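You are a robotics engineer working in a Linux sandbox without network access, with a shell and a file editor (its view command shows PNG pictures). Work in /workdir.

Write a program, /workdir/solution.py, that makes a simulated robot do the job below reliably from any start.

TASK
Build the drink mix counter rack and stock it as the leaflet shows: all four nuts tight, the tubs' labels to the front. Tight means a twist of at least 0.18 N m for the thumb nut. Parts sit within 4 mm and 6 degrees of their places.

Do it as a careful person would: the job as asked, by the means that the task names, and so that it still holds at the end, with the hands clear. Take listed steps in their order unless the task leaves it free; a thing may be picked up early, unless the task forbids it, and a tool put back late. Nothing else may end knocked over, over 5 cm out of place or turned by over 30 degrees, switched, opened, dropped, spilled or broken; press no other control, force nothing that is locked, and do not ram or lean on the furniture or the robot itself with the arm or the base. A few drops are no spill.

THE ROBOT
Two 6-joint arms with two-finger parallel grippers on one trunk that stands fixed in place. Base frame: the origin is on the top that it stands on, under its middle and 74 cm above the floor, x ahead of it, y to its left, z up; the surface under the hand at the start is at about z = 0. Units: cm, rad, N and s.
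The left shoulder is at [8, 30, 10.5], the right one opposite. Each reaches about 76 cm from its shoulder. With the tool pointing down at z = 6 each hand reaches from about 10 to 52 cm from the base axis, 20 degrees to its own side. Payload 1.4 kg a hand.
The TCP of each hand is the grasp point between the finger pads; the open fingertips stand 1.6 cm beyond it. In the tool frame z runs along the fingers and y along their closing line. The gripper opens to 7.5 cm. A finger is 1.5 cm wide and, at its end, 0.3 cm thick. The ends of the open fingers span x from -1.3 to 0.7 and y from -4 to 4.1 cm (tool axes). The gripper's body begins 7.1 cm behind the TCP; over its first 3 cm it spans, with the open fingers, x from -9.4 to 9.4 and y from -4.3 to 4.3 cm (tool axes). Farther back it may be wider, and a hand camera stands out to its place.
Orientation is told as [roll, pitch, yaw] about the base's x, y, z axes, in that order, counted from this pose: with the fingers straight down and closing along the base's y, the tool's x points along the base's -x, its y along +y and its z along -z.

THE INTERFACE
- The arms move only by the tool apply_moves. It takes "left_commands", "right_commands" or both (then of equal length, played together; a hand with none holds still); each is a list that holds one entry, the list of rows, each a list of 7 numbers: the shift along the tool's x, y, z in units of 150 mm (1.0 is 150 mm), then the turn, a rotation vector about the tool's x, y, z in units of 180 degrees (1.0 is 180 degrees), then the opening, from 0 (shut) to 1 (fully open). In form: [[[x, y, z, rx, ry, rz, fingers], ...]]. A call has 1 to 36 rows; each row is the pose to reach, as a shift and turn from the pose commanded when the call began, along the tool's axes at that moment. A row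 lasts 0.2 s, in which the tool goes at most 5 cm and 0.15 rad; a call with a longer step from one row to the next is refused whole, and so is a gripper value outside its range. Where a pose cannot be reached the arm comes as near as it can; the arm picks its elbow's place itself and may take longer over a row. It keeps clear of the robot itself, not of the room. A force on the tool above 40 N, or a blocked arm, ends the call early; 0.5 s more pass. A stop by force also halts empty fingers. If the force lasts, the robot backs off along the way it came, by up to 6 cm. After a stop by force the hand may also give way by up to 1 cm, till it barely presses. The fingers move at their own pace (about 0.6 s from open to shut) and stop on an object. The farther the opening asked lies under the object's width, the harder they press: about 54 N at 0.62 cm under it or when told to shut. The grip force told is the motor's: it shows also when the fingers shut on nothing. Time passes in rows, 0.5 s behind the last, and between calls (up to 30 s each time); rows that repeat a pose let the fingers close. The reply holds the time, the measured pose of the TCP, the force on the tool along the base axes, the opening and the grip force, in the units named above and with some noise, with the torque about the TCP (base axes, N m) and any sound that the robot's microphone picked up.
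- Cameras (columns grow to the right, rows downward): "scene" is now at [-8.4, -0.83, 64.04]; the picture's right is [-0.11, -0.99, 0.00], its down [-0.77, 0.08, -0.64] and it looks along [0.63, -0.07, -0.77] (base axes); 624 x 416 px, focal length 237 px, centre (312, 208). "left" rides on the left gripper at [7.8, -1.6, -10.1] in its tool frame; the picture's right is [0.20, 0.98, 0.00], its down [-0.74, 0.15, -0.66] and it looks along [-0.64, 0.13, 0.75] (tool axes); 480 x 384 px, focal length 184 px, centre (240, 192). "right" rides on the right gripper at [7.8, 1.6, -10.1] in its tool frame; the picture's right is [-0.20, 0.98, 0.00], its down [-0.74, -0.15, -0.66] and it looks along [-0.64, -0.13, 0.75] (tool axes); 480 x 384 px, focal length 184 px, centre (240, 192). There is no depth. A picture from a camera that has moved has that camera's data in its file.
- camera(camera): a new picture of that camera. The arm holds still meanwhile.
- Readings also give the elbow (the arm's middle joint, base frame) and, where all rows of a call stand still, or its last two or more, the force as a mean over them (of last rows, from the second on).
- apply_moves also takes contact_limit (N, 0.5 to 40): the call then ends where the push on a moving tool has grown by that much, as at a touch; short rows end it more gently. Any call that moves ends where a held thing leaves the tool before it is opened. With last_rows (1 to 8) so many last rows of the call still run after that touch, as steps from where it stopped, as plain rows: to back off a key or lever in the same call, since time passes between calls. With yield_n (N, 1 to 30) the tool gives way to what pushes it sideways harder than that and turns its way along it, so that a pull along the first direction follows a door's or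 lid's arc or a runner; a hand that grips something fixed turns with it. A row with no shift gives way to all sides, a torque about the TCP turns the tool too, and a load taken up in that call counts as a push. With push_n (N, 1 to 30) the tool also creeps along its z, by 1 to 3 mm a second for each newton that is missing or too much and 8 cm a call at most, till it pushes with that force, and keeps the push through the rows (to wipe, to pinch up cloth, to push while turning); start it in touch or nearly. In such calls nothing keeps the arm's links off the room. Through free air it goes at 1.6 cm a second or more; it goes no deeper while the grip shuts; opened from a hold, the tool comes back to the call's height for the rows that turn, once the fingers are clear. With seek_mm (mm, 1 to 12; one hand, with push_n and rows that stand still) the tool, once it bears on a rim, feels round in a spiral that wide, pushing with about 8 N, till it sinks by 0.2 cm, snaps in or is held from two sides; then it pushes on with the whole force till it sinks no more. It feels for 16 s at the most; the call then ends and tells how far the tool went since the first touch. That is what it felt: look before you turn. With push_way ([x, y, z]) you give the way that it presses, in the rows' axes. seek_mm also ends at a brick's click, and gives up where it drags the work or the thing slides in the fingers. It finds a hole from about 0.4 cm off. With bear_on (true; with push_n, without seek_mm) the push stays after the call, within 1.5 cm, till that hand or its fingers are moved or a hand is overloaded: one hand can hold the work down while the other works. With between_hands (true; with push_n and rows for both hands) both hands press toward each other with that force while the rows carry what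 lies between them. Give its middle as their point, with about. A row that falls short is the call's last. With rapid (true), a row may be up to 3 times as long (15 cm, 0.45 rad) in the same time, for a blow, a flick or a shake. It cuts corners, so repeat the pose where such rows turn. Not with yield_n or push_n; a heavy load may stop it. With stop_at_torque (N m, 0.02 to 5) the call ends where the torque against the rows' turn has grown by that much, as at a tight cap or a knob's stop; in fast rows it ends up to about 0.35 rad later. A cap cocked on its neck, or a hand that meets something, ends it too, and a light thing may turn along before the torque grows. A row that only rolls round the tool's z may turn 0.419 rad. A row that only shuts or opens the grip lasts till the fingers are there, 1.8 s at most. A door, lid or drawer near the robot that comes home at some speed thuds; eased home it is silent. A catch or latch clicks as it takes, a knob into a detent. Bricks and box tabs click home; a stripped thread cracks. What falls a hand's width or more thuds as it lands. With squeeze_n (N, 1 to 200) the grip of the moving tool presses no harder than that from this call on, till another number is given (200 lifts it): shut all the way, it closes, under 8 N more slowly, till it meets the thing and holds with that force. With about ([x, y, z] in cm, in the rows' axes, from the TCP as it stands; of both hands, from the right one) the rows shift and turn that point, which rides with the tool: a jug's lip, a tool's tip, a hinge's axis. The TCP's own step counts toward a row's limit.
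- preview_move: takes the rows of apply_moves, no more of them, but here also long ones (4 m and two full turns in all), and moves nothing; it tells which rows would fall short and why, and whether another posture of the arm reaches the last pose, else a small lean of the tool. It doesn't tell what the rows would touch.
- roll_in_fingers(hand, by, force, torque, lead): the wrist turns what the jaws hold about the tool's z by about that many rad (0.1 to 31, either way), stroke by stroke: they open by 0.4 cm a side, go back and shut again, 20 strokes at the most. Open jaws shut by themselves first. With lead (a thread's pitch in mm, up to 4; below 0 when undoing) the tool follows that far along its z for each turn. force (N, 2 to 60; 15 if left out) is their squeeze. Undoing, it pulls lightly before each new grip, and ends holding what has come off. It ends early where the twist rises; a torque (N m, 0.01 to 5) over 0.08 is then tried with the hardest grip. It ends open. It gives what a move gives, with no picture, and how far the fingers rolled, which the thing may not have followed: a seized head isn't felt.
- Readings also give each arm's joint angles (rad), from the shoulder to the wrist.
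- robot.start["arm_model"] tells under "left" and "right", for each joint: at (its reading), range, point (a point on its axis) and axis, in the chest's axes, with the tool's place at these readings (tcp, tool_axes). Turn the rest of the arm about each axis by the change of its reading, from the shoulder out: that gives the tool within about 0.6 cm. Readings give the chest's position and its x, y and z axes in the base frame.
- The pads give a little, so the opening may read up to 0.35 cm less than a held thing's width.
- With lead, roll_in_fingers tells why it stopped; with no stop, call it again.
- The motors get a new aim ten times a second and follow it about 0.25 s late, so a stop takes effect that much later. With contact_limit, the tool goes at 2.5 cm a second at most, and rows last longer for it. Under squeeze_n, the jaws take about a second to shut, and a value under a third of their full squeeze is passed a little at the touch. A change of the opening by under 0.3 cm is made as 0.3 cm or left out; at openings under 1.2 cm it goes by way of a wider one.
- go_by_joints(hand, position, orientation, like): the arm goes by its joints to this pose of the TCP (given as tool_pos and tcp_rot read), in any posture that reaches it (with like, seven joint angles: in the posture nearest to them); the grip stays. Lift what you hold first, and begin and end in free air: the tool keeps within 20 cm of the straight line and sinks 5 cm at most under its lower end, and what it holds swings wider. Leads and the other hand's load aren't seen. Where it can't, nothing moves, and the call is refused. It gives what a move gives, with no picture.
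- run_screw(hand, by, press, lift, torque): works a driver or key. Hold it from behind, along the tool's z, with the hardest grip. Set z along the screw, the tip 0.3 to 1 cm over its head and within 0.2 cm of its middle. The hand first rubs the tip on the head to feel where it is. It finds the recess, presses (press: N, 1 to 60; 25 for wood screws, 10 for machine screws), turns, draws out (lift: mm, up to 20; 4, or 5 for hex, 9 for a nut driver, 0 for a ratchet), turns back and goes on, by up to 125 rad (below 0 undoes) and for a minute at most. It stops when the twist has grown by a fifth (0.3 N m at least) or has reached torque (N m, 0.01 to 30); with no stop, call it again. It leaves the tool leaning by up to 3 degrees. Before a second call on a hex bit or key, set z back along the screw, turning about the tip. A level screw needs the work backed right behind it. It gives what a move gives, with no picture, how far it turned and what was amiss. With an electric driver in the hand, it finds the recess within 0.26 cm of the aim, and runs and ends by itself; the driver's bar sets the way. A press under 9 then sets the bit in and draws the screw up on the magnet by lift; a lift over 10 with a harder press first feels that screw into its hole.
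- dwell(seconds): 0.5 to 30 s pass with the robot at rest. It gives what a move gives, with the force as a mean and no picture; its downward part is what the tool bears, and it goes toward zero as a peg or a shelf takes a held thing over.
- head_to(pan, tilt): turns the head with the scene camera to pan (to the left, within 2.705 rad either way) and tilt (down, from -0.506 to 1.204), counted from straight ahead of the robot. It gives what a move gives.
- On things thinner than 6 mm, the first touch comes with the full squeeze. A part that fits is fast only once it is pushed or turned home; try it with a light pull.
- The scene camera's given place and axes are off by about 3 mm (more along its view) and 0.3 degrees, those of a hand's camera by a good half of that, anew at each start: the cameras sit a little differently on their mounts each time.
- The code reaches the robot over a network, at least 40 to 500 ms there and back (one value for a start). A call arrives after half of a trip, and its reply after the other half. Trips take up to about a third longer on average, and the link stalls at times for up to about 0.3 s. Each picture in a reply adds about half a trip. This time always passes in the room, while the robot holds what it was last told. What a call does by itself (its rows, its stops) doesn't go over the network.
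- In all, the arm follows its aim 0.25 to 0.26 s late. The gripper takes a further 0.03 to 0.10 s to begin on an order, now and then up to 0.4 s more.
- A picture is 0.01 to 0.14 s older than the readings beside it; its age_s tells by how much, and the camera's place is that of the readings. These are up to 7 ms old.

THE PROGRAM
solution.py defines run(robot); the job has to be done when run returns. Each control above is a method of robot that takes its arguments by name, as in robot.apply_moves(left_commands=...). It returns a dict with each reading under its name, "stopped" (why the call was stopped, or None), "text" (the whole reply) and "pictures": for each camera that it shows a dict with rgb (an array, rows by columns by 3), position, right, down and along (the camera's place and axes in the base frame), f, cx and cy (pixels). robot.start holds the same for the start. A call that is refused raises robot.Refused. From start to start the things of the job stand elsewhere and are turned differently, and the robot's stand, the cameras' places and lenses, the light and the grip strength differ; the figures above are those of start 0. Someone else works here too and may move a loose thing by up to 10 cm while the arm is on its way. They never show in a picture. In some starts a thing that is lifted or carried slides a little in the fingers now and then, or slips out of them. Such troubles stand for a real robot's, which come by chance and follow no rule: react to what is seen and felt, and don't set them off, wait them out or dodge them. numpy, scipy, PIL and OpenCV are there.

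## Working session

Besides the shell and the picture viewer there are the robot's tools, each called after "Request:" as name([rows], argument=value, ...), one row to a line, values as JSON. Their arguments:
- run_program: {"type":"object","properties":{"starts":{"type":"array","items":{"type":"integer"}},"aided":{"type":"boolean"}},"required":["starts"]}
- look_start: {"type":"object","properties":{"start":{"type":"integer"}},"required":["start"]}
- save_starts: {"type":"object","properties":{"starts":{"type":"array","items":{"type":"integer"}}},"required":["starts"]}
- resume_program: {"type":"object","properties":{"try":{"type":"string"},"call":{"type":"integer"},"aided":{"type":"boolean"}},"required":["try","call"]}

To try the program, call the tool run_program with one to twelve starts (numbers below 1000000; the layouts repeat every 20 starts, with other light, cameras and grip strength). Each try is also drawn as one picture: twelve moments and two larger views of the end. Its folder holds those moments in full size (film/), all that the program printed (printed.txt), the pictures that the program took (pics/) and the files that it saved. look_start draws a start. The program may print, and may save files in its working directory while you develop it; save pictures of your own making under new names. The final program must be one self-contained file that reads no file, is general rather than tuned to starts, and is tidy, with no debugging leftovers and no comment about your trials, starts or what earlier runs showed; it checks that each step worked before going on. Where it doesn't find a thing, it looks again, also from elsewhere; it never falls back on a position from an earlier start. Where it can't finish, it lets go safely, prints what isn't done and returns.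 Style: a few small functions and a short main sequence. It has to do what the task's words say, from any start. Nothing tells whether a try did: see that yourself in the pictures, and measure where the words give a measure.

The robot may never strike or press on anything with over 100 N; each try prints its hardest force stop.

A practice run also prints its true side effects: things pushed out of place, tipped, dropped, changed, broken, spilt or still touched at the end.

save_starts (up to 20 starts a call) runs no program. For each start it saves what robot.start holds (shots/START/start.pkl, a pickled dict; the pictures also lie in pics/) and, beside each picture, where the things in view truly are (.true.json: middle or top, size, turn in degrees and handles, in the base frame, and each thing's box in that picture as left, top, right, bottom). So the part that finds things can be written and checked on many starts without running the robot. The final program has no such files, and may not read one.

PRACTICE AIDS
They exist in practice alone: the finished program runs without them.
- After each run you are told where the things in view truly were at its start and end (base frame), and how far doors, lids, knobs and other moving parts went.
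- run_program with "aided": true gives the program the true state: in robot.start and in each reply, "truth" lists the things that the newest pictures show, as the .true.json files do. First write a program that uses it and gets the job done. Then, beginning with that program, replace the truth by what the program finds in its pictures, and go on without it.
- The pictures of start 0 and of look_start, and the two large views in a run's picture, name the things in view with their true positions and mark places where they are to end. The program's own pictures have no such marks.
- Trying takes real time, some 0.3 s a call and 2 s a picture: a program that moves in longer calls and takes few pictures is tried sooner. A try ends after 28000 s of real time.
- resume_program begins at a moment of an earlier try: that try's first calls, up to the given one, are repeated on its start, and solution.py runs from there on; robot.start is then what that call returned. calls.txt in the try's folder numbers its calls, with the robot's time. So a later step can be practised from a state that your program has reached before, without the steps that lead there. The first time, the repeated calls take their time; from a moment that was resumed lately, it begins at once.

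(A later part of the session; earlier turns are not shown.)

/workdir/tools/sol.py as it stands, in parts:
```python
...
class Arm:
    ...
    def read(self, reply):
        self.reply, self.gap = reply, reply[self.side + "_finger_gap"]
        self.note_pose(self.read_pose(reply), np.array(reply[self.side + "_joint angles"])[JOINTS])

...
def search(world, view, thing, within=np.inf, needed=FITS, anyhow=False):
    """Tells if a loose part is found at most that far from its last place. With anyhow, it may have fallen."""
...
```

Request:
run_program(starts=[2100,2102,2103,2105,2108,2110,2113,2118], aided=true)

```text
start 2100: the program ran to its end; ended at 205 s after 62 calls; force stops 0; side effects: none; picture: runs/050_start2100/film.png
truly, at the start (base frame, cm): counter rack base middle [30.5, -19.2, 1.3], turned -87.0 degrees; side frame middle [42.7, 11.4, 10.7], turned -98.0 degrees; side frame middle [42.0, 6.2, 10.7], turned -98.0 degrees; header sign middle [43.4, 16.5, 4.6], turned -8.0 degrees; small shelf middle [33.6, -38.0, 0.9], turned 0.0 degrees; orange drink mix tub middle [45.5, -4.6, 3.1], turned -54.0 degrees; orange drink mix tub middle [49.0, -29.0, 3.1], turned -50.0 degrees; orange drink mix tub middle [50.5, -36.5, 3.1], turned -105.0 degrees; small shelf middle [31.1, -46.7, 0.9], turned 4.0 degrees; lemon drink mix tub middle [48.9, -13.2, 3.1], turned -133.0 degrees; lemon drink mix tub middle [49.7, -20.4, 3.1], turned -77.0 degrees; lemon drink mix tub middle [49.5, -49.1, 3.1], turned 76.0 degrees; thumb nut middle [17.5, 16.0, 0.8], turned -64.0 degrees; thumb nut middle [26.5, 8.9, 0.8], turned -77.0 degrees; thumb nut middle [18.0, 2.3, 0.8], turned -60.0 degrees; thumb nut middle [28.7, -2.2, 0.8], turned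 -77.0 degrees
truly, at the end (base frame, cm): counter rack base middle [30.5, -19.2, 1.3], turned -87.0 degrees; side frame middle [42.7, 11.4, 10.7], turned -98.0 degrees; side frame middle [42.0, 6.2, 10.7], turned -98.0 degrees; header sign middle [43.4, 16.5, 4.6], turned -8.0 degrees; small shelf middle [33.6, -38.0, 0.9], turned 0.0 degrees; orange drink mix tub middle [45.5, -4.6, 3.1], turned -54.0 degrees; orange drink mix tub middle [49.0, -29.0, 3.1], turned -50.0 degrees; orange drink mix tub middle [50.5, -36.5, 3.1], turned -105.0 degrees; small shelf middle [31.1, -46.7, 0.9], turned 4.0 degrees; lemon drink mix tub middle [48.9, -13.2, 3.1], turned -133.0 degrees; lemon drink mix tub middle [49.7, -20.4, 3.1], turned -77.0 degrees; lemon drink mix tub middle [49.5, -49.1, 3.1], turned 76.0 degrees; thumb nut middle [17.5, 16.0, 0.8], turned -64.0 degrees; thumb nut middle [26.5, 8.9, 0.8], turned -77.0 degrees; thumb nut middle [18.0, 2.3, 0.8], turned -60.0 degrees; dust cap middle [3.4, 50.8, 1.6], turned -90.0 degrees
checkpoint look_around 38 117.9
A trouble in set_base: the right arm was stopped on its way: the held thing left the tool (on purpose).
A trouble in set_base: neither hand can take the nut to its place.
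A trouble in set_base: neither hand can take the nut to its place.
A trouble in set_base: neither hand can take the nut to its place.
A trouble in set_base: neither hand can take the nut to its place.
A trouble in set_base: neither hand can take the nut to its place.
A trouble in set_base: neither hand can take the nut to its place.
A trouble in set_base: neither hand can take the nut to its place.
A trouble in set_base: neither hand can take the nut to its place.
A trouble in set_base: neither hand can take the nut to its place.
A trouble in set_base: neither hand can take the nut to its place.
A trouble in set_base: neither hand can take the nut to its place.
A trouble in set_base: neither hand can take the nut to its place.
A trouble in set_base: neither hand can take the nut to its place.
A trouble in set_base: neither hand can take the nut to its place.
checkpoint fail 61 169.0
Stopped, as neither hand can take the nut to its place. Not done: setting the base, the right frame, the left frame, the lower shelf, the upper shelf, the lower right nut, the lower left nut, the upper right nut, the upper left nut.

start 2102: the program ran to its end; ended at 961 s after 501 calls; force stops 0; side effects: none; picture: runs/050_start2102/film.png
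truly, at the start (base frame, cm): counter rack base middle [27.9, -20.9, 1.3], turned 8.0 degrees; side frame middle [41.8, 9.4, 10.7], turned -97.0 degrees; side frame middle [41.2, 4.2, 10.7], turned -97.0 degrees; header sign middle [42.5, 14.5, 4.6], turned -7.0 degrees; small shelf middle [33.7, -38.4, 0.9], turned -5.0 degrees; orange drink mix tub middle [40.5, -5.0, 3.1], turned -83.0 degrees; orange drink mix tub middle [47.9, -29.0, 3.1], turned -35.0 degrees; orange drink mix tub middle [53.7, -38.4, 3.1], turned -97.0 degrees; small shelf middle [24.1, -49.2, 0.9], turned -4.0 degrees; lemon drink mix tub middle [49.1, -8.7, 3.1], turned -124.0 degrees; lemon drink mix tub middle [49.8, -18.7, 3.1], turned -60.0 degrees; lemon drink mix tub middle [55.0, -48.1, 3.1], turned -29.0 degrees; thumb nut middle [22.1, 19.1, 0.8], turned -100.0 degrees; thumb nut middle [18.2, 4.6, 0.8], turned -83.0 degrees; thumb nut middle [18.7, -2.0, 0.8], turned -67.0 degrees; thumb nut middle [25.3, 1.2, 0.8], turned -165.0 degrees
truly, at the end (base frame, cm): counter rack base middle [18.8, -2.2, 1.3], turned -88.0 degrees; side frame middle [18.7, 8.5, 10.7], turned -88.0 degrees; side frame middle [19.4, -12.8, 10.7], turned -88.0 degrees; header sign middle [42.5, 14.5, 4.6], turned -7.0 degrees; small shelf middle [21.7, -2.0, 12.1], turned 92.0 degrees; orange drink mix tub middle [40.5, -5.0, 3.1], turned -83.0 degrees; orange drink mix tub middle [47.9, -29.0, 3.1], turned -35.0 degrees; orange drink mix tub middle [53.7, -38.4, 3.1], turned -97.0 degrees; small shelf middle [14.3, -2.3, 5.5], turned 92.0 degrees; lemon drink mix tub middle [49.1, -8.7, 3.1], turned -124.0 degrees; lemon drink mix tub middle [49.8, -18.7, 3.1], turned -60.0 degrees; lemon drink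 mix tub middle [55.0, -48.1, 3.1], turned -29.0 degrees; thumb nut middle [14.0, 8.4, 6.3], turned 155.0 degrees; thumb nut middle [21.3, 8.6, 12.9], turned 95.0 degrees; thumb nut middle [22.0, -12.8, 12.9], turned -38.0 degrees; thumb nut middle [14.6, -13.0, 6.3], turned -36.0 degrees
checkpoint look_around 38 117.4
A trouble in set_base: the right arm was stopped on its way: the held thing left the tool (on purpose).
A trouble in set_base: the left arm was stopped on its way: the held thing left the tool (on purpose).
checkpoint set_base 208 448.7
checkpoint fit_shelf 380 725.5
A trouble in set_nut: the right arm was stopped on its way: the held thing left the tool (on purpose).

start 2103: the program ran to its end; ended at 1172 s after 497 calls; force stops 0; side effects: none; picture: runs/050_start2103/film.png
truly, at the start (base frame, cm): counter rack base middle [28.5, -19.1, 1.3], turned -85.0 degrees; side frame middle [43.1, 6.6, 10.7], turned -97.0 degrees; side frame middle [42.5, 1.5, 10.7], turned -97.0 degrees; header sign middle [43.8, 11.8, 4.6], turned -7.0 degrees; small shelf middle [25.5, -38.2, 0.9], turned -2.0 degrees; orange drink mix tub middle [48.0, -6.5, 3.1], turned -65.0 degrees; orange drink mix tub middle [50.0, -29.1, 3.1], turned -48.0 degrees; orange drink mix tub middle [45.3, -36.9, 3.1], turned -96.0 degrees; small shelf middle [33.2, -47.2, 0.9], turned 3.0 degrees; lemon drink mix tub middle [48.0, -14.0, 3.1], turned -130.0 degrees; lemon drink mix tub middle [50.7, -21.0, 3.1], turned -84.0 degrees; thumb nut middle [22.2, 16.0, 0.8], turned -91.0 degrees; thumb nut middle [20.4, 4.6, 0.8], turned 175.0 degrees; thumb nut middle [12.9, -1.8, 0.8], turned -93.0 degrees; thumb nut middle [22.8, -2.0, 0.8], turned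 -117.0 degrees; green spray bottle middle [28.9, 48.2, 5.9], turned -90.0 degrees
truly, at the end (base frame, cm): counter rack base middle [20.3, -2.9, 1.3], turned -90.0 degrees; side frame middle [20.6, 7.8, 10.7], turned -90.0 degrees; side frame middle [20.5, -13.6, 10.7], turned -90.0 degrees; header sign middle [43.8, 11.8, 4.6], turned -7.0 degrees; small shelf middle [23.1, -2.8, 12.1], turned 90.0 degrees; orange drink mix tub middle [48.0, -6.5, 3.1], turned -65.0 degrees; orange drink mix tub middle [50.0, -29.1, 3.1], turned -48.0 degrees; orange drink mix tub middle [45.3, -36.9, 3.1], turned -96.0 degrees; small shelf middle [15.7, -2.9, 5.5], turned 90.0 degrees; lemon drink mix tub middle [48.0, -14.0, 3.1], turned -130.0 degrees; lemon drink mix tub middle [50.7, -21.0, 3.1], turned -84.0 degrees; lemon drink mix tub middle [55.7, -44.1, 3.1], turned -77.0 degrees; thumb nut middle [23.2, 7.8, 12.9], turned -53.0 degrees; thumb nut middle [23.1, -13.6, 12.9], turned 155.0 degrees; thumb nut middle [15.8, 7.8, 6.3], turned 156.0 degrees; thumb nut middle [15.7, -13.6, 6.3], turned -144.0 degrees
checkpoint look_around 38 126.3
A trouble in set_base: the left arm was stopped on its way: the held thing left the tool (on purpose).
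A trouble in set_base: the left arm was stopped on its way: the held thing left the tool (on purpose).
checkpoint set_base 145 371.4
checkpoint fit_shelf 338 724.1
A trouble in set_nut: the left arm was stopped on its way: the held thing left the tool (on purpose).
A trouble in set_nut: neither hand can take the nut to its place.
A trouble in set_nut: the nut has been moved.

start 2105: the program ran to its end; ended at 1706 s after 794 calls; force stops 0; side effects: none; picture: runs/050_start2105/film.png
truly, at the start (base frame, cm): counter rack base middle [26.1, -13.4, 1.3], turned 97.0 degrees; side frame middle [36.5, 14.3, 10.7], turned -85.0 degrees; side frame middle [36.9, 9.1, 10.7], turned -85.0 degrees; header sign middle [36.1, 19.4, 4.6], turned 5.0 degrees; small shelf middle [26.4, -32.5, 0.9], turned 1.0 degrees; orange drink mix tub middle [43.7, -1.8, 3.1], turned -79.0 degrees; orange drink mix tub middle [42.7, -24.3, 3.1], turned -23.0 degrees; orange drink mix tub middle [44.7, -31.4, 3.1], turned -101.0 degrees; small shelf middle [22.6, -41.7, 0.9], turned 6.0 degrees; lemon drink mix tub middle [41.8, -9.1, 3.1], turned -132.0 degrees; lemon drink mix tub middle [45.1, -16.6, 3.1], turned -89.0 degrees; lemon drink mix tub middle [50.6, -40.8, 3.1], turned -65.0 degrees; thumb nut middle [15.6, 22.3, 0.8], turned -78.0 degrees; thumb nut middle [11.1, 10.6, 0.8], turned -70.0 degrees; thumb nut middle [7.0, 4.9, 0.8], turned -92.0 degrees; thumb nut middle [8.9, -0.6, 0.8], turned -66.0 degrees
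truly, at the end (base frame, cm): counter rack base middle [19.8, -6.5, 1.3], turned -103.0 degrees; side frame middle [22.4, 3.9, 10.7], turned -102.0 degrees; side frame middle [17.8, -17.0, 10.7], turned -103.0 degrees; header sign middle [36.1, 19.5, 4.6], turned 5.0 degrees; small shelf middle [22.7, -7.1, 12.1], turned 78.0 degrees; orange drink mix tub middle [43.7, -1.8, 3.1], turned -79.0 degrees; orange drink mix tub middle [42.7, -24.3, 3.1], turned -23.0 degrees; orange drink mix tub middle [44.7, -31.4, 3.1], turned -101.0 degrees; small shelf middle [15.4, -5.5, 5.5], turned 78.0 degrees; lemon drink mix tub middle [41.9, -9.1, 3.1], turned -132.0 degrees; lemon drink mix tub middle [45.1, -16.6, 3.1], turned -89.0 degrees; lemon drink mix tub middle [50.6, -40.8, 3.1], turned -65.0 degrees; thumb nut middle [17.7, 4.9, 6.3], turned 132.0 degrees; thumb nut middle [20.4, -17.6, 12.9], turned -126.0 degrees; thumb nut middle [24.9, 3.3, 12.9], turned 35.0 degrees; thumb nut middle [13.1, -16.0, 6.3], turned 128.0 degrees
checkpoint look_around 42 120.9
A trouble in set_base: the right arm was stopped on its way: the held thing left the tool (on purpose).
A trouble in set_base: the left arm was stopped on its way: the held thing left the tool (on purpose).
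A trouble in set_base: the left arm was stopped on its way: the held thing left the tool (on purpose).
checkpoint set_base 281 637.3
checkpoint fit_shelf 446 924.6
A trouble in set_nut: the nut was not at its place.
A trouble in set_nut: the nut has been moved.
A trouble in set_nut: the nut is not at its place.
A trouble in set_nut: neither hand can take the nut to its place.
A trouble in set_nut: the nut was not at its place.
A trouble in set_nut: the nut was not at its place.

start 2108: the program ran to its end; ended at 1418 s after 623 calls; force stops 1, the hardest at 40 N; side effects: none; picture: runs/050_start2108/film.png
truly, at the start (base frame, cm): counter rack base middle [26.7, -13.6, 1.3], turned -84.0 degrees; side frame middle [36.9, 14.1, 10.7], turned -89.0 degrees; side frame middle [37.0, 8.9, 10.7], turned -89.0 degrees; header sign middle [36.9, 19.3, 4.6], turned 1.0 degrees; small shelf middle [26.8, -32.9, 0.9], turned 4.0 degrees; orange drink mix tub middle [45.4, 1.3, 3.1], turned -127.0 degrees; orange drink mix tub middle [45.5, -23.8, 3.1], turned -47.0 degrees; orange drink mix tub middle [45.5, -31.5, 3.1], turned -105.0 degrees; small shelf middle [23.6, -42.9, 0.9], turned 5.0 degrees; lemon drink mix tub middle [44.9, -8.2, 3.1], turned -124.0 degrees; lemon drink mix tub middle [42.2, -15.4, 3.1], turned -102.0 degrees; lemon drink mix tub middle [41.7, -42.7, 3.1], turned -52.0 degrees; thumb nut middle [13.5, 20.2, 0.8], turned -107.0 degrees; thumb nut middle [12.9, 5.9, 0.8], turned -107.0 degrees; thumb nut middle [7.5, 1.8, 0.8], turned -73.0 degrees; thumb nut middle [8.2, -7.8, 0.8], turned -3.0 degrees
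truly, at the end (base frame, cm): counter rack base middle [24.2, -8.0, 1.3], turned -100.0 degrees; side frame middle [26.4, 2.5, 10.7], turned -100.0 degrees; side frame middle [22.5, -18.6, 10.7], turned -100.0 degrees; header sign middle [36.8, 19.3, 4.6], turned 1.0 degrees; small shelf middle [27.1, -8.5, 12.1], turned 80.0 degrees; orange drink mix tub middle [45.4, 1.3, 3.1], turned -127.0 degrees; orange drink mix tub middle [45.5, -23.8, 3.1], turned -47.0 degrees; orange drink mix tub middle [45.5, -31.5, 3.1], turned -105.0 degrees; small shelf middle [19.7, -7.1, 5.5], turned 80.0 degrees; lemon drink mix tub middle [44.9, -8.2, 3.1], turned -124.0 degrees; lemon drink mix tub middle [42.2, -15.4, 3.1], turned -102.0 degrees; lemon drink mix tub middle [41.7, -42.7, 3.1], turned -52.0 degrees; thumb nut middle [21.6, 3.3, 6.3], turned 134.0 degrees; thumb nut middle [25.1, -19.0, 12.9], turned -82.0 degrees; thumb nut middle [28.9, 2.0, 12.9], turned 39.0 degrees; thumb nut middle [17.8, -17.7, 6.3], turned 123.0 degrees
A trouble in look_around: not all parts are to be found.
checkpoint look_around 121 387.0
A trouble in set_base: the right arm was stopped on its way: the held thing left the tool (on purpose).
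A trouble in set_base: the left arm was stopped on its way: the held thing left the tool (on purpose).
checkpoint set_base 249 645.1
checkpoint fit_shelf 416 950.5
A trouble in set_nut: the right arm was stopped on its way: the held thing left the tool (on purpose).
A trouble in set_nut: the nut has been moved.
A trouble in set_nut: the fingers do not get round the nut.
A trouble in set_nut: the fingers do not get round the nut.
A trouble in set_nut: neither hand can take the nut to its place.

start 2110: the program ran to its end; ended at 1697 s after 660 calls; force stops 0; side effects: none; picture: runs/050_start2110/film.png
truly, at the start (base frame, cm): counter rack base middle [25.3, 13.8, 1.3], turned 9.0 degrees; side frame middle [40.9, 41.8, 10.7], turned -98.0 degrees; side frame middle [40.2, 36.6, 10.7], turned -98.0 degrees; header sign middle [41.6, 47.0, 4.6], turned -8.0 degrees; small shelf middle [19.7, -6.0, 0.9], turned 5.0 degrees; orange drink mix tub middle [47.5, 26.6, 3.1], turned -77.0 degrees; orange drink mix tub middle [42.1, -4.4, 3.1], turned -5.0 degrees; orange drink mix tub middle [50.4, -5.2, 3.1], turned -110.0 degrees; small shelf middle [32.1, -15.8, 0.9], turned -1.0 degrees; lemon drink mix tub middle [50.3, 17.9, 3.1], turned -144.0 degrees; lemon drink mix tub middle [50.4, 5.3, 3.1], turned -53.0 degrees; lemon drink mix tub middle [57.1, -13.5, 3.1], turned -29.0 degrees; thumb nut middle [16.8, 42.1, 0.8], turned -58.0 degrees; thumb nut middle [21.9, 38.0, 0.8], turned -121.0 degrees; thumb nut middle [27.1, 36.9, 0.8], turned 77.0 degrees; thumb nut middle [26.3, 30.1, 0.8], turned -107.0 degrees
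truly, at the end (base frame, cm): counter rack base middle [20.3, 2.9, 1.3], turned -89.0 degrees; side frame middle [20.4, 13.6, 10.7], turned -89.0 degrees; side frame middle [20.7, -7.8, 10.7], turned -89.0 degrees; header sign middle [41.7, 46.8, 4.6], turned -7.0 degrees; small shelf middle [15.8, 2.7, 5.5], turned -89.0 degrees; orange drink mix tub middle [47.5, 26.6, 3.1], turned -77.0 degrees; orange drink mix tub middle [42.1, -4.4, 3.1], turned -5.0 degrees; orange drink mix tub middle [50.4, -5.2, 3.1], turned -110.0 degrees; small shelf middle [23.2, 2.9, 12.1], turned 91.0 degrees; lemon drink mix tub middle [50.3, 17.9, 3.1], turned -144.0 degrees; lemon drink mix tub middle [50.4, 5.3, 3.1], turned -53.0 degrees; lemon drink mix tub middle [57.1, -13.5, 3.1], turned -29.0 degrees; thumb nut middle [26.0, 23.0, 0.8], turned 80.0 degrees; thumb nut middle [23.3, -7.8, 12.9], turned 52.0 degrees; thumb nut middle [15.9, -7.9, 6.3], turned 48.0 degrees; thumb nut middle [15.6, 13.5, 6.3], turned 60.0 degrees
checkpoint look_around 48 147.9
checkpoint set_base 130 319.8
checkpoint fit_shelf 282 616.1
A trouble in set_nut: the left arm was stopped on its way: the held thing left the tool (on purpose).
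A trouble in set_nut: the left arm was stopped on its way: the held thing left the tool (on purpose).
A trouble in set_nut: the left arm was stopped on its way: the held thing left the tool (on purpose).
A trouble in set_nut: the fingers do not get round the nut.
A trouble in set_nut: the nut was not at its place.
A trouble in set_nut: the nut was not at its place.
A trouble in set_nut: the nut has been moved.
A trouble in set_nut: the left hand was stopped: out of reach.
A trouble in set_nut: the left hand was stopped: out of reach.
A trouble in set_nut: the nut has been moved.
A trouble in set_nut: the left hand was stopped: out of reach.
A trouble in set_nut: the nut has been moved.
A trouble in set_nut: the nut has been moved.
A trouble in set_nut: neither hand can take the nut to its place.
A trouble in set_nut: the left hand was stopped: out of reach.
A trouble in set_nut: the left hand was stopped: out of reach.
A trouble in set_nut: the left hand was stopped: out of reach.
A trouble in set_nut: the left hand was stopped: out of reach.
A trouble in set_nut: the left hand was stopped: out of reach.
checkpoint fail 658 1688.9
Stopped, as the left hand was stopped: out of reach. Not done: the upper left nut.

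start 2113: the program ran to its end; ended at 260 s after 82 calls; force stops 0; side effects: none; picture: runs/050_start2113/film.png
truly, at the start (base frame, cm): counter rack base middle [23.9, 3.2, 1.3], turned 7.0 degrees; side frame middle [41.9, 30.8, 10.7], turned -98.0 degrees; side frame middle [41.1, 25.6, 10.7], turned -98.0 degrees; header sign middle [42.6, 35.9, 4.6], turned -8.0 degrees; small shelf middle [18.6, -14.7, 0.9], turned -10.0 degrees; orange drink mix tub middle [45.9, 14.4, 3.1], turned -80.0 degrees; orange drink mix tub middle [41.4, -15.1, 3.1], turned -95.0 degrees; orange drink mix tub middle [50.6, -13.6, 3.1], turned -94.0 degrees; small shelf middle [27.2, -27.7, 0.9], turned -12.0 degrees; lemon drink mix tub middle [49.2, 6.3, 3.1], turned -134.0 degrees; lemon drink mix tub middle [48.4, -4.5, 3.1], turned -69.0 degrees; lemon drink mix tub middle [49.7, -23.9, 3.1], turned -26.0 degrees; thumb nut middle [20.3, 35.6, 0.8], turned -101.0 degrees; thumb nut middle [16.8, 19.7, 0.8], turned -111.0 degrees; thumb nut middle [30.3, 18.9, 0.8], turned -77.0 degrees; thumb nut middle [24.1, 19.5, 0.8], turned -77.0 degrees
truly, at the end (base frame, cm): counter rack base middle [23.9, 3.2, 1.3], turned 7.0 degrees; side frame middle [41.9, 30.8, 10.7], turned -98.0 degrees; side frame middle [41.1, 25.6, 10.7], turned -98.0 degrees; header sign middle [42.6, 35.9, 4.6], turned -8.0 degrees; small shelf middle [32.6, -20.7, 0.9], turned -15.0 degrees; orange drink mix tub middle [45.9, 14.4, 3.1], turned -80.0 degrees; orange drink mix tub middle [41.4, -15.1, 3.1], turned -95.0 degrees; orange drink mix tub middle [50.6, -13.6, 3.1], turned -94.0 degrees; small shelf middle [27.2, -27.7, 0.9], turned -12.0 degrees;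 lemon drink mix tub middle [49.2, 6.3, 3.1], turned -134.0 degrees; lemon drink mix tub middle [48.4, -4.5, 3.1], turned -69.0 degrees; lemon drink mix tub middle [49.7, -23.9, 3.1], turned -26.0 degrees; thumb nut middle [20.3, 35.6, 0.8], turned -101.0 degrees; thumb nut middle [16.8, 19.7, 0.8], turned -111.0 degrees; thumb nut middle [30.3, 18.9, 0.8], turned -77.0 degrees; thumb nut middle [28.6, 4.6, 1.8], turned 131.0 degrees
checkpoint look_around 39 126.7
A trouble in set_base: the left arm was stopped on its way: the held thing left the tool (on purpose).
A trouble in set_base: neither hand can take the nut to its place.
A trouble in set_base: neither hand can take the nut to its place.
A trouble in set_base: neither hand can take the nut to its place.
A trouble in set_base: neither hand can take the nut to its place.
A trouble in set_base: neither hand can take the nut to its place.
A trouble in set_base: neither hand can take the nut to its place.
A trouble in set_base: neither hand can take the nut to its place.
A trouble in set_base: neither hand can take the nut to its place.
A trouble in set_base: neither hand can take the nut to its place.
A trouble in set_base: neither hand can take the nut to its place.
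A trouble in set_base: neither hand can take the nut to its place.
A trouble in set_base: neither hand can take the nut to its place.
A trouble in set_base: neither hand can take the nut to its place.
A trouble in set_base: neither hand can take the nut to its place.
checkpoint fail 80 220.3
Stopped, as neither hand can take the nut to its place. Not done: setting the base, the right frame, the left frame, the lower shelf, the upper shelf, the lower right nut, the lower left nut, the upper right nut, the upper left nut.

start 2118: the program ran to its end; ended at 871 s after 475 calls; force stops 0; side effects: none; picture: runs/050_start2118/film.png
truly, at the start (base frame, cm): counter rack base middle [28.2, -8.1, 1.3], turned -84.0 degrees; side frame middle [41.9, 20.1, 10.7], turned -103.0 degrees; side frame middle [40.7, 15.0, 10.7], turned -103.0 degrees; header sign middle [43.0, 25.2, 4.6], turned -13.0 degrees; small shelf middle [29.2, -27.9, 0.9], turned 2.0 degrees; orange drink mix tub middle [43.3, 6.4, 3.1], turned -85.0 degrees; orange drink mix tub middle [47.9, -19.0, 3.1], turned -35.0 degrees; orange drink mix tub middle [51.4, -30.7, 3.1], turned -88.0 degrees; small shelf middle [33.5, -37.8, 0.9], turned 4.0 degrees; lemon drink mix tub middle [49.1, -4.0, 3.1], turned -102.0 degrees; lemon drink mix tub middle [51.7, -12.2, 3.1], turned -87.0 degrees; lemon drink mix tub middle [62.0, -35.9, 3.1], turned 39.0 degrees; thumb nut middle [25.2, 27.3, 0.8], turned -118.0 degrees; thumb nut middle [20.9, 20.8, 0.8], turned -52.0 degrees; thumb nut middle [20.5, 10.1, 0.8], turned -66.0 degrees; thumb nut middle [13.7, -4.1, 0.8], turned -125.0 degrees
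truly, at the end (base frame, cm): counter rack base middle [20.8, 0.1, 1.3], turned -91.0 degrees; side frame middle [21.2, 10.8, 10.7], turned -91.0 degrees; side frame middle [21.0, -10.5, 10.7], turned -91.0 degrees; header sign middle [42.9, 25.1, 4.6], turned -13.0 degrees; small shelf middle [16.3, 0.2, 5.5], turned 89.0 degrees; orange drink mix tub middle [43.3, 6.4, 3.1], turned -85.0 degrees; orange drink mix tub middle [47.9, -19.0, 3.1], turned -35.0 degrees; orange drink mix tub middle [51.4, -30.7, 3.1], turned -88.0 degrees; small shelf middle [23.8, 0.1, 12.1], turned 89.0 degrees; lemon drink mix tub middle [49.1, -4.0, 3.1], turned -102.0 degrees; lemon drink mix tub middle [51.7, -12.2, 3.1], turned -87.0 degrees; lemon drink mix tub middle [62.0, -35.9, 3.1], turned 39.0 degrees; thumb nut middle [23.8, 10.8, 12.9], turned 127.0 degrees; thumb nut middle [16.4, 10.9, 6.3], turned -6.0 degrees; thumb nut middle [16.2, -10.5, 6.3], turned 31.0 degrees; thumb nut middle [23.6, -10.6, 12.9], turned 143.0 degrees
checkpoint look_around 40 119.7
A trouble in set_base: the right arm was stopped on its way: the held thing left the tool (on purpose).
A trouble in set_base: the right arm was stopped on its way: the held thing left the tool (on purpose).
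checkpoint set_base 150 327.9
checkpoint fit_shelf 344 626.8
A trouble in set_nut: the right arm was stopped on its way: the held thing left the tool (on purpose).
```

```bash
cd /workdir; for s in 2100 2113; do echo == $s; awk '/DROPPED/{f=1} f' runs/050_start$s/dev.txt | cut -c1-200 | head -34; done
```

```text
== 2100
[50 146s] DROPPED nut 37/48 [ 11.66 -47.91   7.19] 0.0
[50 146s] TROUBLE set_base the right arm was stopped on its way: the held thing left the tool (on purpose) 
[50 146s] recover
[51 148s] find_again nut@[ 11.69 -47.8    5.22]
[51 148s] stands_in_slot nut@[ 11.69 -47.8    5.22]
[51 148s]   -> False
[51 148s] search_near True
[53 152s]   o19 right d0.04,0.12 fit 466/466  
[53 152s] search nut@[ 11.71 -47.78   5.22]
[53 152s]   -> True
[53 152s] search_near True
[55 156s]   o20 right d0.06,0.24 fit 548/548  
[55 156s] search nut@[ 16.49 -46.49   0.01]
[55 156s]   -> False
[55 156s] search_near True
[57 159s]   o21 right d0.03,0.08 fit 640/640  
[57 159s] search nut@[ 11.7  -47.8    5.22]
[57 159s]   -> True
[57 159s] search_near True
[59 164s]   o22 right d0.02,0.11 fit 558/610 nut:52:0.15 
[59 164s] search nut@[ 20.16 -31.06   0.8 ]
[59 164s]   -> True
[59 164s] search_near 2 True 15
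[61 169s]   o23 right d0.05,0.24 fit 888/946 nut:58:0.22 
[61 169s] search nut@[ 20.86 -26.46   2.43] 2
[61 169s]   -> False
[61 169s] choose_site
[61 169s]    plan site [ 19.   0. -90.] 60 14.0 3.0 0 True
[61 169s]   -> [19.    0.   -1.57]
[61 169s] move_on_table nut@[ 20.86 -26.46   2.43]
[61 169s] TROUBLE set_base neither hand can take the nut to its place 
[61 169s] recover
[61 169s] choose_site
[61 169s]    plan site [ 19.   0. -90.] 60 14.0 3.0 0 True
== 2113
[71 200s] DROPPED nut 14/32 [29.66  6.28  6.94] 0.0
[71 200s] TROUBLE set_base the left arm was stopped on its way: the held thing left the tool (on purpose) 
[71 200s] recover
[72 201s] find_again nut@[29.71  6.32  4.95]
[72 201s] stands_in_slot nut@[29.71  6.32  4.95]
[72 201s]   -> False
[72 201s] search_near True
[74 204s]   o24 left d0.01,0.20 fit 696/696  
[74 204s] search nut@[29.68  6.31  4.95]
[74 204s]   -> False
[74 204s] search_near True
[76 209s]   o25 left d0.04,0.18 fit 947/947  
[76 209s] search nut@[29.65  6.29  4.95]
[76 209s]   -> True
[76 209s] search_near True
[78 214s]   o26 left d0.05,0.06 fit 952/1060 base:108:0.37 
[78 214s] search nut@[27.96  5.09  2.46]
[78 214s]   -> True
[78 214s] search_near 2 True 15
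[80 220s]   o27 left d0.04,0.12 fit 536/592 nut:56:0.36 
[80 220s] search nut@[27.85  5.16  0.96] 2
[80 220s]   -> True
[80 220s] choose_site
[80 220s]    plan site [ 21.    1.5 -90. ] 60 16.0 6.0 0 True
[80 220s]   -> [21.    1.5  -1.57]
[80 220s] move_on_table nut@[28.18  4.66  2.46]
[80 220s] TROUBLE set_base neither hand can take the nut to its place 
[80 220s] recover
[80 220s] choose_site
[80 220s]    plan site [ 21.    1.5 -90. ] 60 16.0 6.0 0 True
[80 220s]   -> [21.    1.5  -1.57]
[80 220s] move_on_table nut@[28.18  4.66  2.46]
[80 220s] TROUBLE set_base neither hand can take the nut to its place 
[80 220s] recover
```

```bash
cd /workdir && awk '/DROPPED/{n++} n>=3' runs/050_start2110/dev.txt | grep -v "^\S* \S*   ->\|recover\|\] set_nut\|search_near\|opened\|backed\|holding\|CALL\|stands_in" | sed 's/base\[.*//; s/ fit [0-9/]*//' | cut -c1-170 | head -150
```

```text
[354 785s] DROPPED nut 6/14 [13.98 16.09 11.26] 0.0
[354 785s] TROUBLE set_nut the left arm was stopped on its way: the held thing left the tool (on purpose) 
[355 786s] find_again nut@[13.61 15.49  9.47]
[357 792s]   o121 left d0.01,0.07  
[357 792s] search nut@[13.61 15.49  9.46]
[359 798s]   o122 left d0.01,0.08  
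[359 798s] search nut@[11.21 17.3   1.5 ]
[361 804s]   o123 left d0.03,0.11  
[361 804s] search nut@[11.2  17.29  1.51] 2
[361 804s]    plan 0.81 ('left', 0)
[361 804s] close_in left nut@[26.38 30.45 -0.  ]
[364 814s]   o124 left d0.03,0.18 nut:50:0.96 nut[-0.01  0.35 -0.05] y105 t0.0/0 
[366 816s]   o125 left d0.03,0.06 nut:50:0.96 nut[-0.01  0.35 -0.05] y105 t0.0/0 
[370 822s]   o126 left d0.01,0.03 nut:28:1.00 nut[0.04 0.34 0.01] y105 t0.4/1 
[370 822s] carry_over left nut@[26.33 30.54  2.46] 0
[373 834s]   o127 left d0.03,0.24 nut:28:0.75 nut[0.02 0.28 0.  ] y105 t0.5/1 
[373 834s] enter left nut@[15.63 13.78  8.75]
[375 836s]   o128 left d0.02,0.05 nut:28:0.75 nut[0.07 0.21 0.03] y105 t0.7/0 
[376 838s]    hover [ 0.04 -0.    0.39] [-0.04 -0.01  0.39 -0.21  0.03  0.06]
[378 840s]   o129 left d0.03,0.09 nut:28:0.86 nut[ 0.02  0.3  -0.01] y105 t0.0/1 
[378 840s]    down  [ 0.01  0.04 -0.71] [ 0.   -0.04 -0.71 -0.01  0.04 -0.02]
[378 840s] let_go left nut@[15.62 13.8   5.64] base@[20.4   3.13  0.02]
[381 844s]   o130 left d0.01,0.03 nut:53:0.92 nut[0.04 0.24 0.08] y105 t0.4/0 
[381 844s]    end   [-0.02  0.02  0.04  0.36 -0.05 -0.12] True 180
[381 844s] STEP set_nut 1 upper
[382 844s]    plan inf staging 9.82 ('left', array([26.  , 27.38,  1.5 ]), 180)
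[382 844s] move_on_table nut@[25.36 28.15  1.51] left
[382 844s] close_in left nut@[25.36 28.15  1.51]
[386 884s]   o131 left d0.01,0.05 nut:64:0.86 nut[ 0.06  0.35 -0.05] y-159 t180.0/180 
[388 887s]   o132 left d0.00,0.02 nut:64:0.98 nut[ 0.06  0.35 -0.05] y-159 t180.0/180 
[392 892s]   o133 left d0.01,0.03 nut:40:0.85 nut[0.05 0.31 0.02] y-159 t179.0/180 
[392 892s] carry_over left nut@[25.35 28.13  3.97]
[394 898s]   o134 left d0.02,0.11 nut:39:0.77 nut[ 0.07  0.29 -0.02] y-159 t179.8/179 
[396 902s] let_go left nut@[26.   27.39  1.51]
[400 907s]   o135 left d0.03,0.09 base:82:0.50 
[400 907s] search nut@[25.9  27.36  1.38]
[402 912s]   o136 left d0.02,0.06 nut:58:0.24 
[402 912s] search nut@[25.83 27.55 -0.  ] 2
[402 912s]    plan inf staging 9.81 ('left', array([26.  , 27.38,  1.5 ]), 180)
[402 912s] move_on_table nut@[25.89 27.43  1.5 ] left
[402 912s] close_in left nut@[25.89 27.43  1.5 ]
[405 933s]   o137 left d0.01,0.04 nut:64:0.95 nut[ 0.02  0.32 -0.05] y-110 t180.0/179 
[407 935s]   o138 left d0.00,0.04 nut:63:0.89 nut[ 0.02  0.32 -0.05] y-110 t180.0/179 
[411 941s]   o139 left d0.02,0.06 nut:40:0.65 nut[0.1  0.29 0.01] y-110 t179.1/180 
[411 941s] carry_over left nut@[25.91 27.39  3.96]
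[413 945s]   o140 left d0.02,0.06 nut:40:0.88 nut[ 0.03  0.35 -0.02] y-109 t179.7/179 
[415 949s] let_go left nut@[25.97 27.32  1.47]
[419 955s]   o141 left d0.01,0.12  
[419 955s] search nut@[25.89 27.35  1.53]
[421 960s]   o142 left d0.03,0.10 nut:59:0.39 
[421 960s] search nut@[25.86 27.36 -0.  ] 2
[421 960s]    plan inf staging 6.46 ('left', array([26.  , 27.38,  1.6 ]), 104)
[421 960s] move_on_table nut@[25.89 27.39  1.51] left
[421 960s] close_in left nut@[25.89 27.39  1.51]
[424 982s]   o143 left d0.06,0.23 nut:54:0.80 nut[-0.02  0.34 -0.03] y-150 t180.0/180 
[426 984s]   o144 left d0.03,0.16 nut:52:0.79 nut[-0.01  0.35 -0.03] y-150 t180.0/180 
[430 990s] TROUBLE set_nut the fingers do not get round the nut 
[433 992s]    plan inf staging 6.96 ('left', array([26.  , 27.38,  1.6 ]), 104)
[433 992s] move_on_table nut@[25.89 27.35  1.52] left
[433 992s] close_in left nut@[25.89 27.35  1.52]
[436 1022s]   o145 left d0.04,0.15 nut:53:0.79 nut[-0.02  0.35 -0.03] y-150 t180.0/180 
[438 1025s]   o146 left d0.04,0.16 nut:52:0.83 nut[-0.01  0.36 -0.03] y-150 t180.0/180 
[442 1030s]   o147 left d0.04,0.14 nut:34:0.82 nut[0.12 0.29 0.11] y-151 t179.6/180 
[442 1030s] carry_over left nut@[25.92 27.3   4.06]
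[445 1040s]   o148 left d0.03,0.20 nut:34:0.97 nut[0.06 0.39 0.02] y-172 t104.1/104 
[447 1044s] let_go left nut@[26.17 27.42  1.59]
[451 1052s]   o149 left d0.02,0.09 nut:59:0.24 
[451 1052s] search nut@[26.08 27.37  1.49]
[453 1057s]   o150 left d0.06,0.18  
[453 1057s] search nut@[25.89 27.72  1.18] 2
[453 1057s]    plan 2.34 ('left', 70)
[453 1057s] close_in left nut@[25.84 27.85  1.23]
[456 1064s]   o151 left d0.04,0.16 nut:50:0.92 nut[0.02 0.34 0.01] y-178 t89.5/90 
[458 1066s]   o152 left d0.03,0.10 nut:57:0.84 nut[0.02 0.34 0.01] y-178 t90.0/90 
[462 1071s]   o153 left d0.02,0.06 base:56:0.54 nut:30:1.00 nut[0.   0.39 0.03] y-180 t89.6/90 
[462 1071s] carry_over left nut@[25.86 27.81  3.52] 0
[465 1084s]   o154 left d0.03,0.09 nut:30:0.97 nut[0.22 0.13 0.06] y157 t0.9/2 
[465 1084s] enter left nut@[23.42 -7.46 15.21]
[467 1086s]   o155 left d0.05,0.14 nut:16:0.94 nut[0.26 0.18 0.08] y158 t0.4/1 
[470 1089s]    hover [0.09 0.05 0.26] [-0.1   0.    0.26 -0.11  0.17  0.4 ]
[472 1091s]   o156 left d0.02,0.13  nut[0.25 0.14 0.13] y158 t0.3/0 
[474 1098s]   o157 right d0.03,0.12 nut:39:0.82 nut[0.19 0.23 0.11] y157 t0.5/0 
[475 1098s]   o158 left d0.00,0.02  nut[0.18 0.23 0.11] y157 t0.5/0 
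[475 1098s]    down  [-0.03 -0.02 -0.69] [ 0.03 -0.   -0.69  0.51  0.18 -0.61]
[475 1098s] let_go left nut@[23.49 -7.58 12.26] base@[20.4   3.13  0.02]
[478 1103s]   o159 right d0.01,0.02 nut:56:0.91 nut[0.2  0.18 0.11] y157 t0.2/0 
[479 1103s]   o160 left d0.03,0.07 nut:14:1.00 nut[0.19 0.17 0.11] y157 t0.5/0 
[479 1103s]    end   [ 0.01 -0.04  0.06  0.36  0.36 -0.75] True 180
[479 1103s] STEP set_nut -1 upper
[480 1103s]    plan inf staging 11.36 ('right', array([ 38.  , -12.62,   1.5 ]), 180)
[480 1103s] move_on_table nut@[11.19 17.32  1.55] right
[482 1125s] close_in right nut@[11.19 17.32  1.55]
[485 1132s]   o161 right d0.04,0.04  nut[-4.41  3.82 -5.5 ] y101 t180.0/0 
[485 1132s] search nut@[11.19 17.32  1.55] 13 True
[485 1132s] find_again nut@[11.19 17.32  1.55]
[490 1156s]   o162 left d0.01,0.15  
[490 1156s] search nut@[11.19 17.32  1.55]
[492 1159s]   o163 left d0.02,0.12  
[492 1159s] search nut@[11.2  17.29  1.5 ]
[494 1164s]   o164 left d0.04,0.19  
[494 1164s] search nut@[11.2  17.3   1.51] 2
[494 1164s] TROUBLE set_nut the nut was not at its place 
[497 1164s]    plan inf staging 11.74 ('right', array([ 38.  , -12.62,   1.5 ]), 180)
[497 1164s] move_on_table nut@[11.21 17.29  1.51] right
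[499 1188s] close_in right nut@[11.21 17.29  1.51]
[503 1202s]   o165 right d0.05,0.05  nut[ 0.01  0.19 -0.04] y134 t180.0/180 
[503 1202s] search nut@[11.21 17.29  1.51] 13 True
[503 1202s] find_again nut@[11.21 17.29  1.51]
[505 1215s] TROUBLE no viewpoint
[506 1215s]   o166 left d0.00,0.00  
[506 1215s] search nut@[11.21 17.29  1.51]
[509 1226s]   o167 left d0.01,0.10  
[509 1226s] search nut@[11.21 17.29  1.51]
[511 1230s]   o168 left d0.01,0.02  
[511 1230s] search nut@[11.05 17.34 -0.  ]
[513 1234s]   o169 left d0.02,0.07  
[513 1234s] search nut@[11.2  17.31  1.51] 2
[513 1234s] TROUBLE set_nut the nut was not at its place 
[514 1234s]    plan inf staging 12.07 ('right', array([38.  , 13.38,  1.5 ]), 180)
[514 1234s] move_on_table nut@[11.22 17.31  1.51] right
[516 1254s] close_in right nut@[11.22 17.31  1.51]
[520 1268s]   o170 right d0.04,0.07 nut:11:0.91 nut[-0.01  0.21 -0.04] y21 t180.0/180 
[522 1270s]   o171 right d0.04,0.00  nut[-0.01  0.21 -0.04] y21 t180.0/180 
[522 1270s] search nut@[11.19 17.31  1.51] 13 True
[522 1270s] TROUBLE set_nut the nut has been moved 
[524 1270s]    plan inf staging 12.31 ('left', array([26.  , 23.38,  1.5 ]), 180)
[524 1270s] move_on_table nut@[11.19 17.31  1.51] left
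[527 1299s] close_in left nut@[11.19 17.31  1.51]
[530 1307s]   o172 left d0.06,0.26 nut:59:0.90 nut[-0.01  0.23 -0.05] y21 t180.0/180 
[532 1309s]   o173 left d0.04,0.13 nut:62:0.85 nut[-0.01  0.23 -0.04] y21 t180.0/180 
[533 1311s]   TEXT left hand out of reach, approached as far as the arm can: row 3 (row 3: the arm would meet the robot's body; short by 0.4 cm and 0.0 rad)
[533 1311s] TROUBLE set_nut the left hand was stopped: out of reach 
[537 1313s]    plan inf staging 13.17 ('left', array([26.  , 23.38,  1.5 ]), 180)
[537 1313s] move_on_table nut@[11.19 17.33  1.51] left
[537 1313s] close_in left nut@[11.19 17.33  1.51]
[541 1336s]   o174 left d0.02,0.08 nut:60:0.95 nut[-0.01  0.22 -0.03] y21 t180.0/180 
[543 1338s]   o175 left d0.02,0.09 nut:59:0.95 nut[-0.01  0.21 -0.02] y21 t180.0/180 
[544 1340s]   TEXT left hand out of reach, approached as far as the arm can: row 7 (row 7: the arm would meet the robot's body; short by 0.4 cm and 0.0 rad)
[544 1340s] TROUBLE set_nut the left hand was stopped: out of reach 
[547 1343s]    plan inf staging 11.62 ('right', array([38.  , 13.38,  1.5 ]), 180)
[547 1343s] move_on_table nut@[11.19 17.31  1.53] right
[549 1364s] close_in right nut@[11.19 17.31  1.53]
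[553 1378s]   o176 right d0.03,0.09 nut:12:0.92 nut[-0.01  0.21 -0.02] y21 t180.0/180 
[555 1381s]   o177 right d0.03,0.05  nut[-0.01  0.21 -0.02] y21 t180.0/180 
[555 1381s] search nut@[11.19 17.31  1.53] 13 True
[555 1381s] TROUBLE set_nut the nut has been moved 
[558 1381s]    plan inf staging 12.72 ('left', array([26.  , 23.38,  1.5 ]), 180)
[558 1381s] move_on_table nut@[11.19 17.31  1.53] left
[560 1406s] close_in left nut@[11.19 17.31  1.53]
[563 1413s]   o178 left d0.04,0.15 shelf:73:0.05 nut:53:0.87 nut[-0.01  0.21 -0.02] y21 t180.0/180 
```

```bash
cd /workdir && cat > /tmp/t9.py <<'E'
import glob,re,collections
n=0;cnt=collections.Counter()
for d in sorted(glob.glob('runs/0[34]*_start*')):
    try: L=open(d+'/dev.txt').read().splitlines()
    except: continue
    if int(d.split('start')[1])>=1000: continue
    steps=[l for l in L if 'STEP' in l]
    if not steps or 'swing_aside' not in steps[0]: continue
    n+=1; ev=[]; last=None; step=''
    for l in L:
        m=re.search(r'(carry_over|enter|let_go|close_in) \w+ (?:\w+ )?(\w+)@',l)
        if m: last=(m[1],m[2])
        if 'TROUBLE' in l and ('left the tool' in l or 'slipped out' in l) and 'purpose' not in l: ev.append(f'{last[1]}/{last[0][:2]}'); cnt[last[1]]+=1
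    fail=any('CHECKPOINT fail' in l for l in L)
    if ev or fail: print(d[5:],len(steps),'FAIL' if fail else 'ok',steps[-1].split('STEP')[1] if fail else '',ev)
print(n,cnt)
E
python3 /tmp/t9.py
```

```text
039_start107 12 FAIL  withdraw ['nut/ca', 'nut/ca']
039_start109 20 ok  ['shelf/cl', 'shelf/cl', 'nut/ca']
039_start114 8 FAIL  withdraw []
040_start116 4 FAIL  withdraw []
040_start118 4 FAIL  withdraw []
040_start120 4 FAIL  withdraw []
040_start121 4 FAIL  withdraw []
040_start122 4 FAIL  withdraw []
040_start123 4 FAIL  withdraw []
040_start124 4 FAIL  withdraw []
040_start128 4 FAIL  withdraw []
042_start116 20 ok  ['shelf/cl']
042_start118 20 ok  ['tub/ca', 'tub/ca']
042_start121 20 FAIL  withdraw []
042_start123 12 FAIL  withdraw ['nut/ca']
042_start124 20 FAIL  withdraw []
042_start128 19 FAIL  withdraw ['tub/cl', 'tub/ca']
045_start141 15 FAIL  withdraw []
045_start145 4 FAIL  withdraw []
045_start147 16 ok  ['nut/ca']
045_start157 16 ok  ['tub/ca']
048_start212 8 FAIL  withdraw []
048_start213 11 FAIL  withdraw []
049_start313 12 FAIL  withdraw ['nut/ca']
049_start318 12 FAIL  withdraw ['nut/ca', 'nut/ca', 'nut/ca']
56 Counter({'nut': 9, 'tub': 5, 'shelf': 3})
```

```bash
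cd /workdir && python3 tools/mont.py view/a.jpg 3 0.5 runs/050_start2100/o019.jpg runs/050_start2100/o020.jpg runs/050_start2100/o022.jpg runs/050_start2110/o161.jpg runs/050_start2110/o172.jpg runs/050_start2110/o173.jpg; grep "^\[53[0-6] \|^\[54[1-4] " runs/050_start2110/moves.txt | cut -c1-200; sed -n '/^class Sighting/,/^def fit/p' src/b_belief.py
```

```text
[531 1309s] l n4 at[11.78 17.7   4.17] tilt10.1 cmd-meas[-0.37  0.01 -0.08] dq[ 0.4 -0.3  0.4  0.2 -0.3  0.4] F[0.1, 0.8, 1.3] T[0.07, 0.01, -0.01] gap3.72 
[533 1311s] l n6 at[11.49 17.66  3.38] tilt10.1 cmd-meas[-0.4  -0.21 -1.76] dq[ 1.5  1.5  3.6 -5.1 -0.2  1.8] F[-0.2, 1.1, 2.4] T[0.04, -0.02, 0.0] gap3.72 STOP
[534 1313s] l n6 at[11.78 18.15  7.54] tilt10.2 cmd-meas[0.34 0.1  0.51] dq[-0.7 -0.6 -1.   0.7  0.3 -0.8] F[-1.0, -0.3, -2.0] T[-0.03, 0.02, -0.01] gap3.72 
[542 1338s] l n4 at[12.37 18.52  4.08] tilt29.9 cmd-meas[-0.24 -0.04 -0.25] dq[ 0.2 -0.   0.7 -0.5 -0.4  0. ] F[0.6, -0.3, 0.9] T[0.04, 0.03, 0.01] gap3.72 
[544 1340s] l n7 at[11.4  18.05  2.38] tilt29.7 cmd-meas[-0.2  -0.37 -0.89] dq[ 1.   0.8  1.9 -3.4 -0.6  0.9] F[2.8, 3.9, 7.8] T[-0.11, 0.0, -0.03] gap3.66 STOP
class Sighting:
    """The edge pieces of one part that a view should show."""

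    def __init__(self, view, thing, solids, balls):
        self.view, self.thing = view, thing
        T, eye = thing.pose(), view.owner.camera_pose()[:3, 3]
        self.middles, self.halves = thing.shape.edges(carry(inv(T), eye))
        self.update()
        shown = view.free[view.index(self.pixels)] & (self.points[:, 2] > 3) & (norm(self.tangents, axis=1) > 0.4)
        if shown.any():
            shown[shown] = ~hidden(eye, carry(T, self.middles[shown]), solids, balls)
        self.middles, self.halves, self.count = self.middles[shown], self.halves[shown], shown.sum()
        self.update()
        self.quality, self.fits = 0.0, False

    def update(self):
        """Projects the pieces, and finds how their pixels go with a twist of the part."""
        M = inv(self.view.owner.camera_pose()) @ self.thing.pose()
        self.points = carry(M, self.middles)
        self.pixels = self.view.project(self.points)
        self.tangents = self.view.project(carry(M, self.middles + self.halves)) - self.pixels
        depth = np.maximum(self.points[:, 2], 0.5)[:, None, None]
        by_shift = (M[:2, :3] - self.points[:, :2, None] / depth * M[2, :3]) * self.view.focal / depth
        self.flow = np.concatenate([by_shift, np.cross(self.middles[:, None], by_shift)], axis=2)

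    def by_state(self):
        return adjoint(inv(self.thing.pose())) @ (self.thing.jacobian() - self.view.owner.camera_jacobian())

    def rate(self, hits):
        """The quality is the share of the pieces that lie on an edge. Where the picture is washed out, none can."""
        telling = hits | ~self.view.washed_out[self.view.index(self.pixels)]
        self.quality = hits.sum() / max(telling.sum(), 0.55 * self.count)

    def plain(self):
        """Whether enough of the part shows, and near enough, to tell where it has gone."""
        return self.count > 0.3 * len(self.thing.shape.middles) and norm(self.points, axis=1).mean() < 45

    def evidence(self):
        """How much strong edge of the picture the part explains, for its size: about 1 if it is right."""
        self.update()
        _, way, weight = self.view.nearest_edges(self.pixels, self.tangents, 1.5)
        lengths = norm(self.tangents, axis=1) * norm(self.points, axis=1) / self.view.focal
        expected = 0.25 * ~self.view.washed_out[self.view.index(self.pixels)]
        return (weight * np.exp(-4 * way ** 2) - expected) @ lengths / self.thing.shape.radius

    def slop(self):
        """The error that all pieces share, however many there are."""
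        cm = 0.005 + 0.25 * norm(self.points, axis=1).mean() / self.view.focal
        return spread(cm, cm / self.thing.shape.radius / DEG)

    def doubt(self):
        """The expected error of the projection, in pixels."""
        H = self.by_state()
        return np.sqrt(np.einsum("nij,jk,nik->n", self.flow, H @ self.thing.belief.cov @ H.T, self.flow).mean())


def anneal(cost, samples, sigma, cap, rounds=7, crowd=1500):
    """Narrows the samples down to the one of least cost(samples, cap); cap is in pixels and shrinks."""
    for k in range(rounds):
        best = samples[np.argsort(cost(samples, max(2.5, cap * 0.72 ** k)))[:crowd // 40]]
        noise = RANDOM.normal(size=(crowd, len(sigma))) * sigma * 0.35 * 0.66 ** k
        samples = np.r_[best, best[RANDOM.integers(len(best), size=crowd)] + noise]
    return best[0]


def coarse_fit(belief, sightings):
    """The likely change of state that lays the sightings best on the picture's edges."""
    view, H = sightings[0].view, np.vstack([s.by_state() for s in sightings])
    values, vectors = np.linalg.eigh(H @ belief.cov @ H.T)
    useful = values > 1e-10
    root = vectors[:, useful] * np.sqrt(values[useful])
    flow = np.concatenate([s.flow @ root[6 * k:6 * k + 6] for k, s in enumerate(sightings)])
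    some = RANDOM.permutation(len(flow))[:160]
    pixels, tangents = (np.concatenate([getattr(s, name) for s in sightings])[some] for name in ("pixels", "tangents"))
    left, sizes, right = np.linalg.svd(flow[some].reshape(-1, root.shape[1]), full_matrices=False)
    modes = (left * sizes)[:, :7].T

    def cost(z, cap):
        return view.mismatch(pixels + (z @ modes).reshape(len(z), -1, 2), tangents, cap) + 0.003 * (z ** 2).sum(1)

    sigma = np.ones(len(modes))
    z = anneal(cost, RANDOM.normal(size=(5000, len(modes))) * 1.3, sigma, min(14, 2 + sizes[0] / np.sqrt(len(some))))
    return belief.cov @ H.T @ (vectors[:, useful] / np.sqrt(values[useful])) @ right[:7].T @ z


def fit(belief, sight, things, needed=FITS):
```

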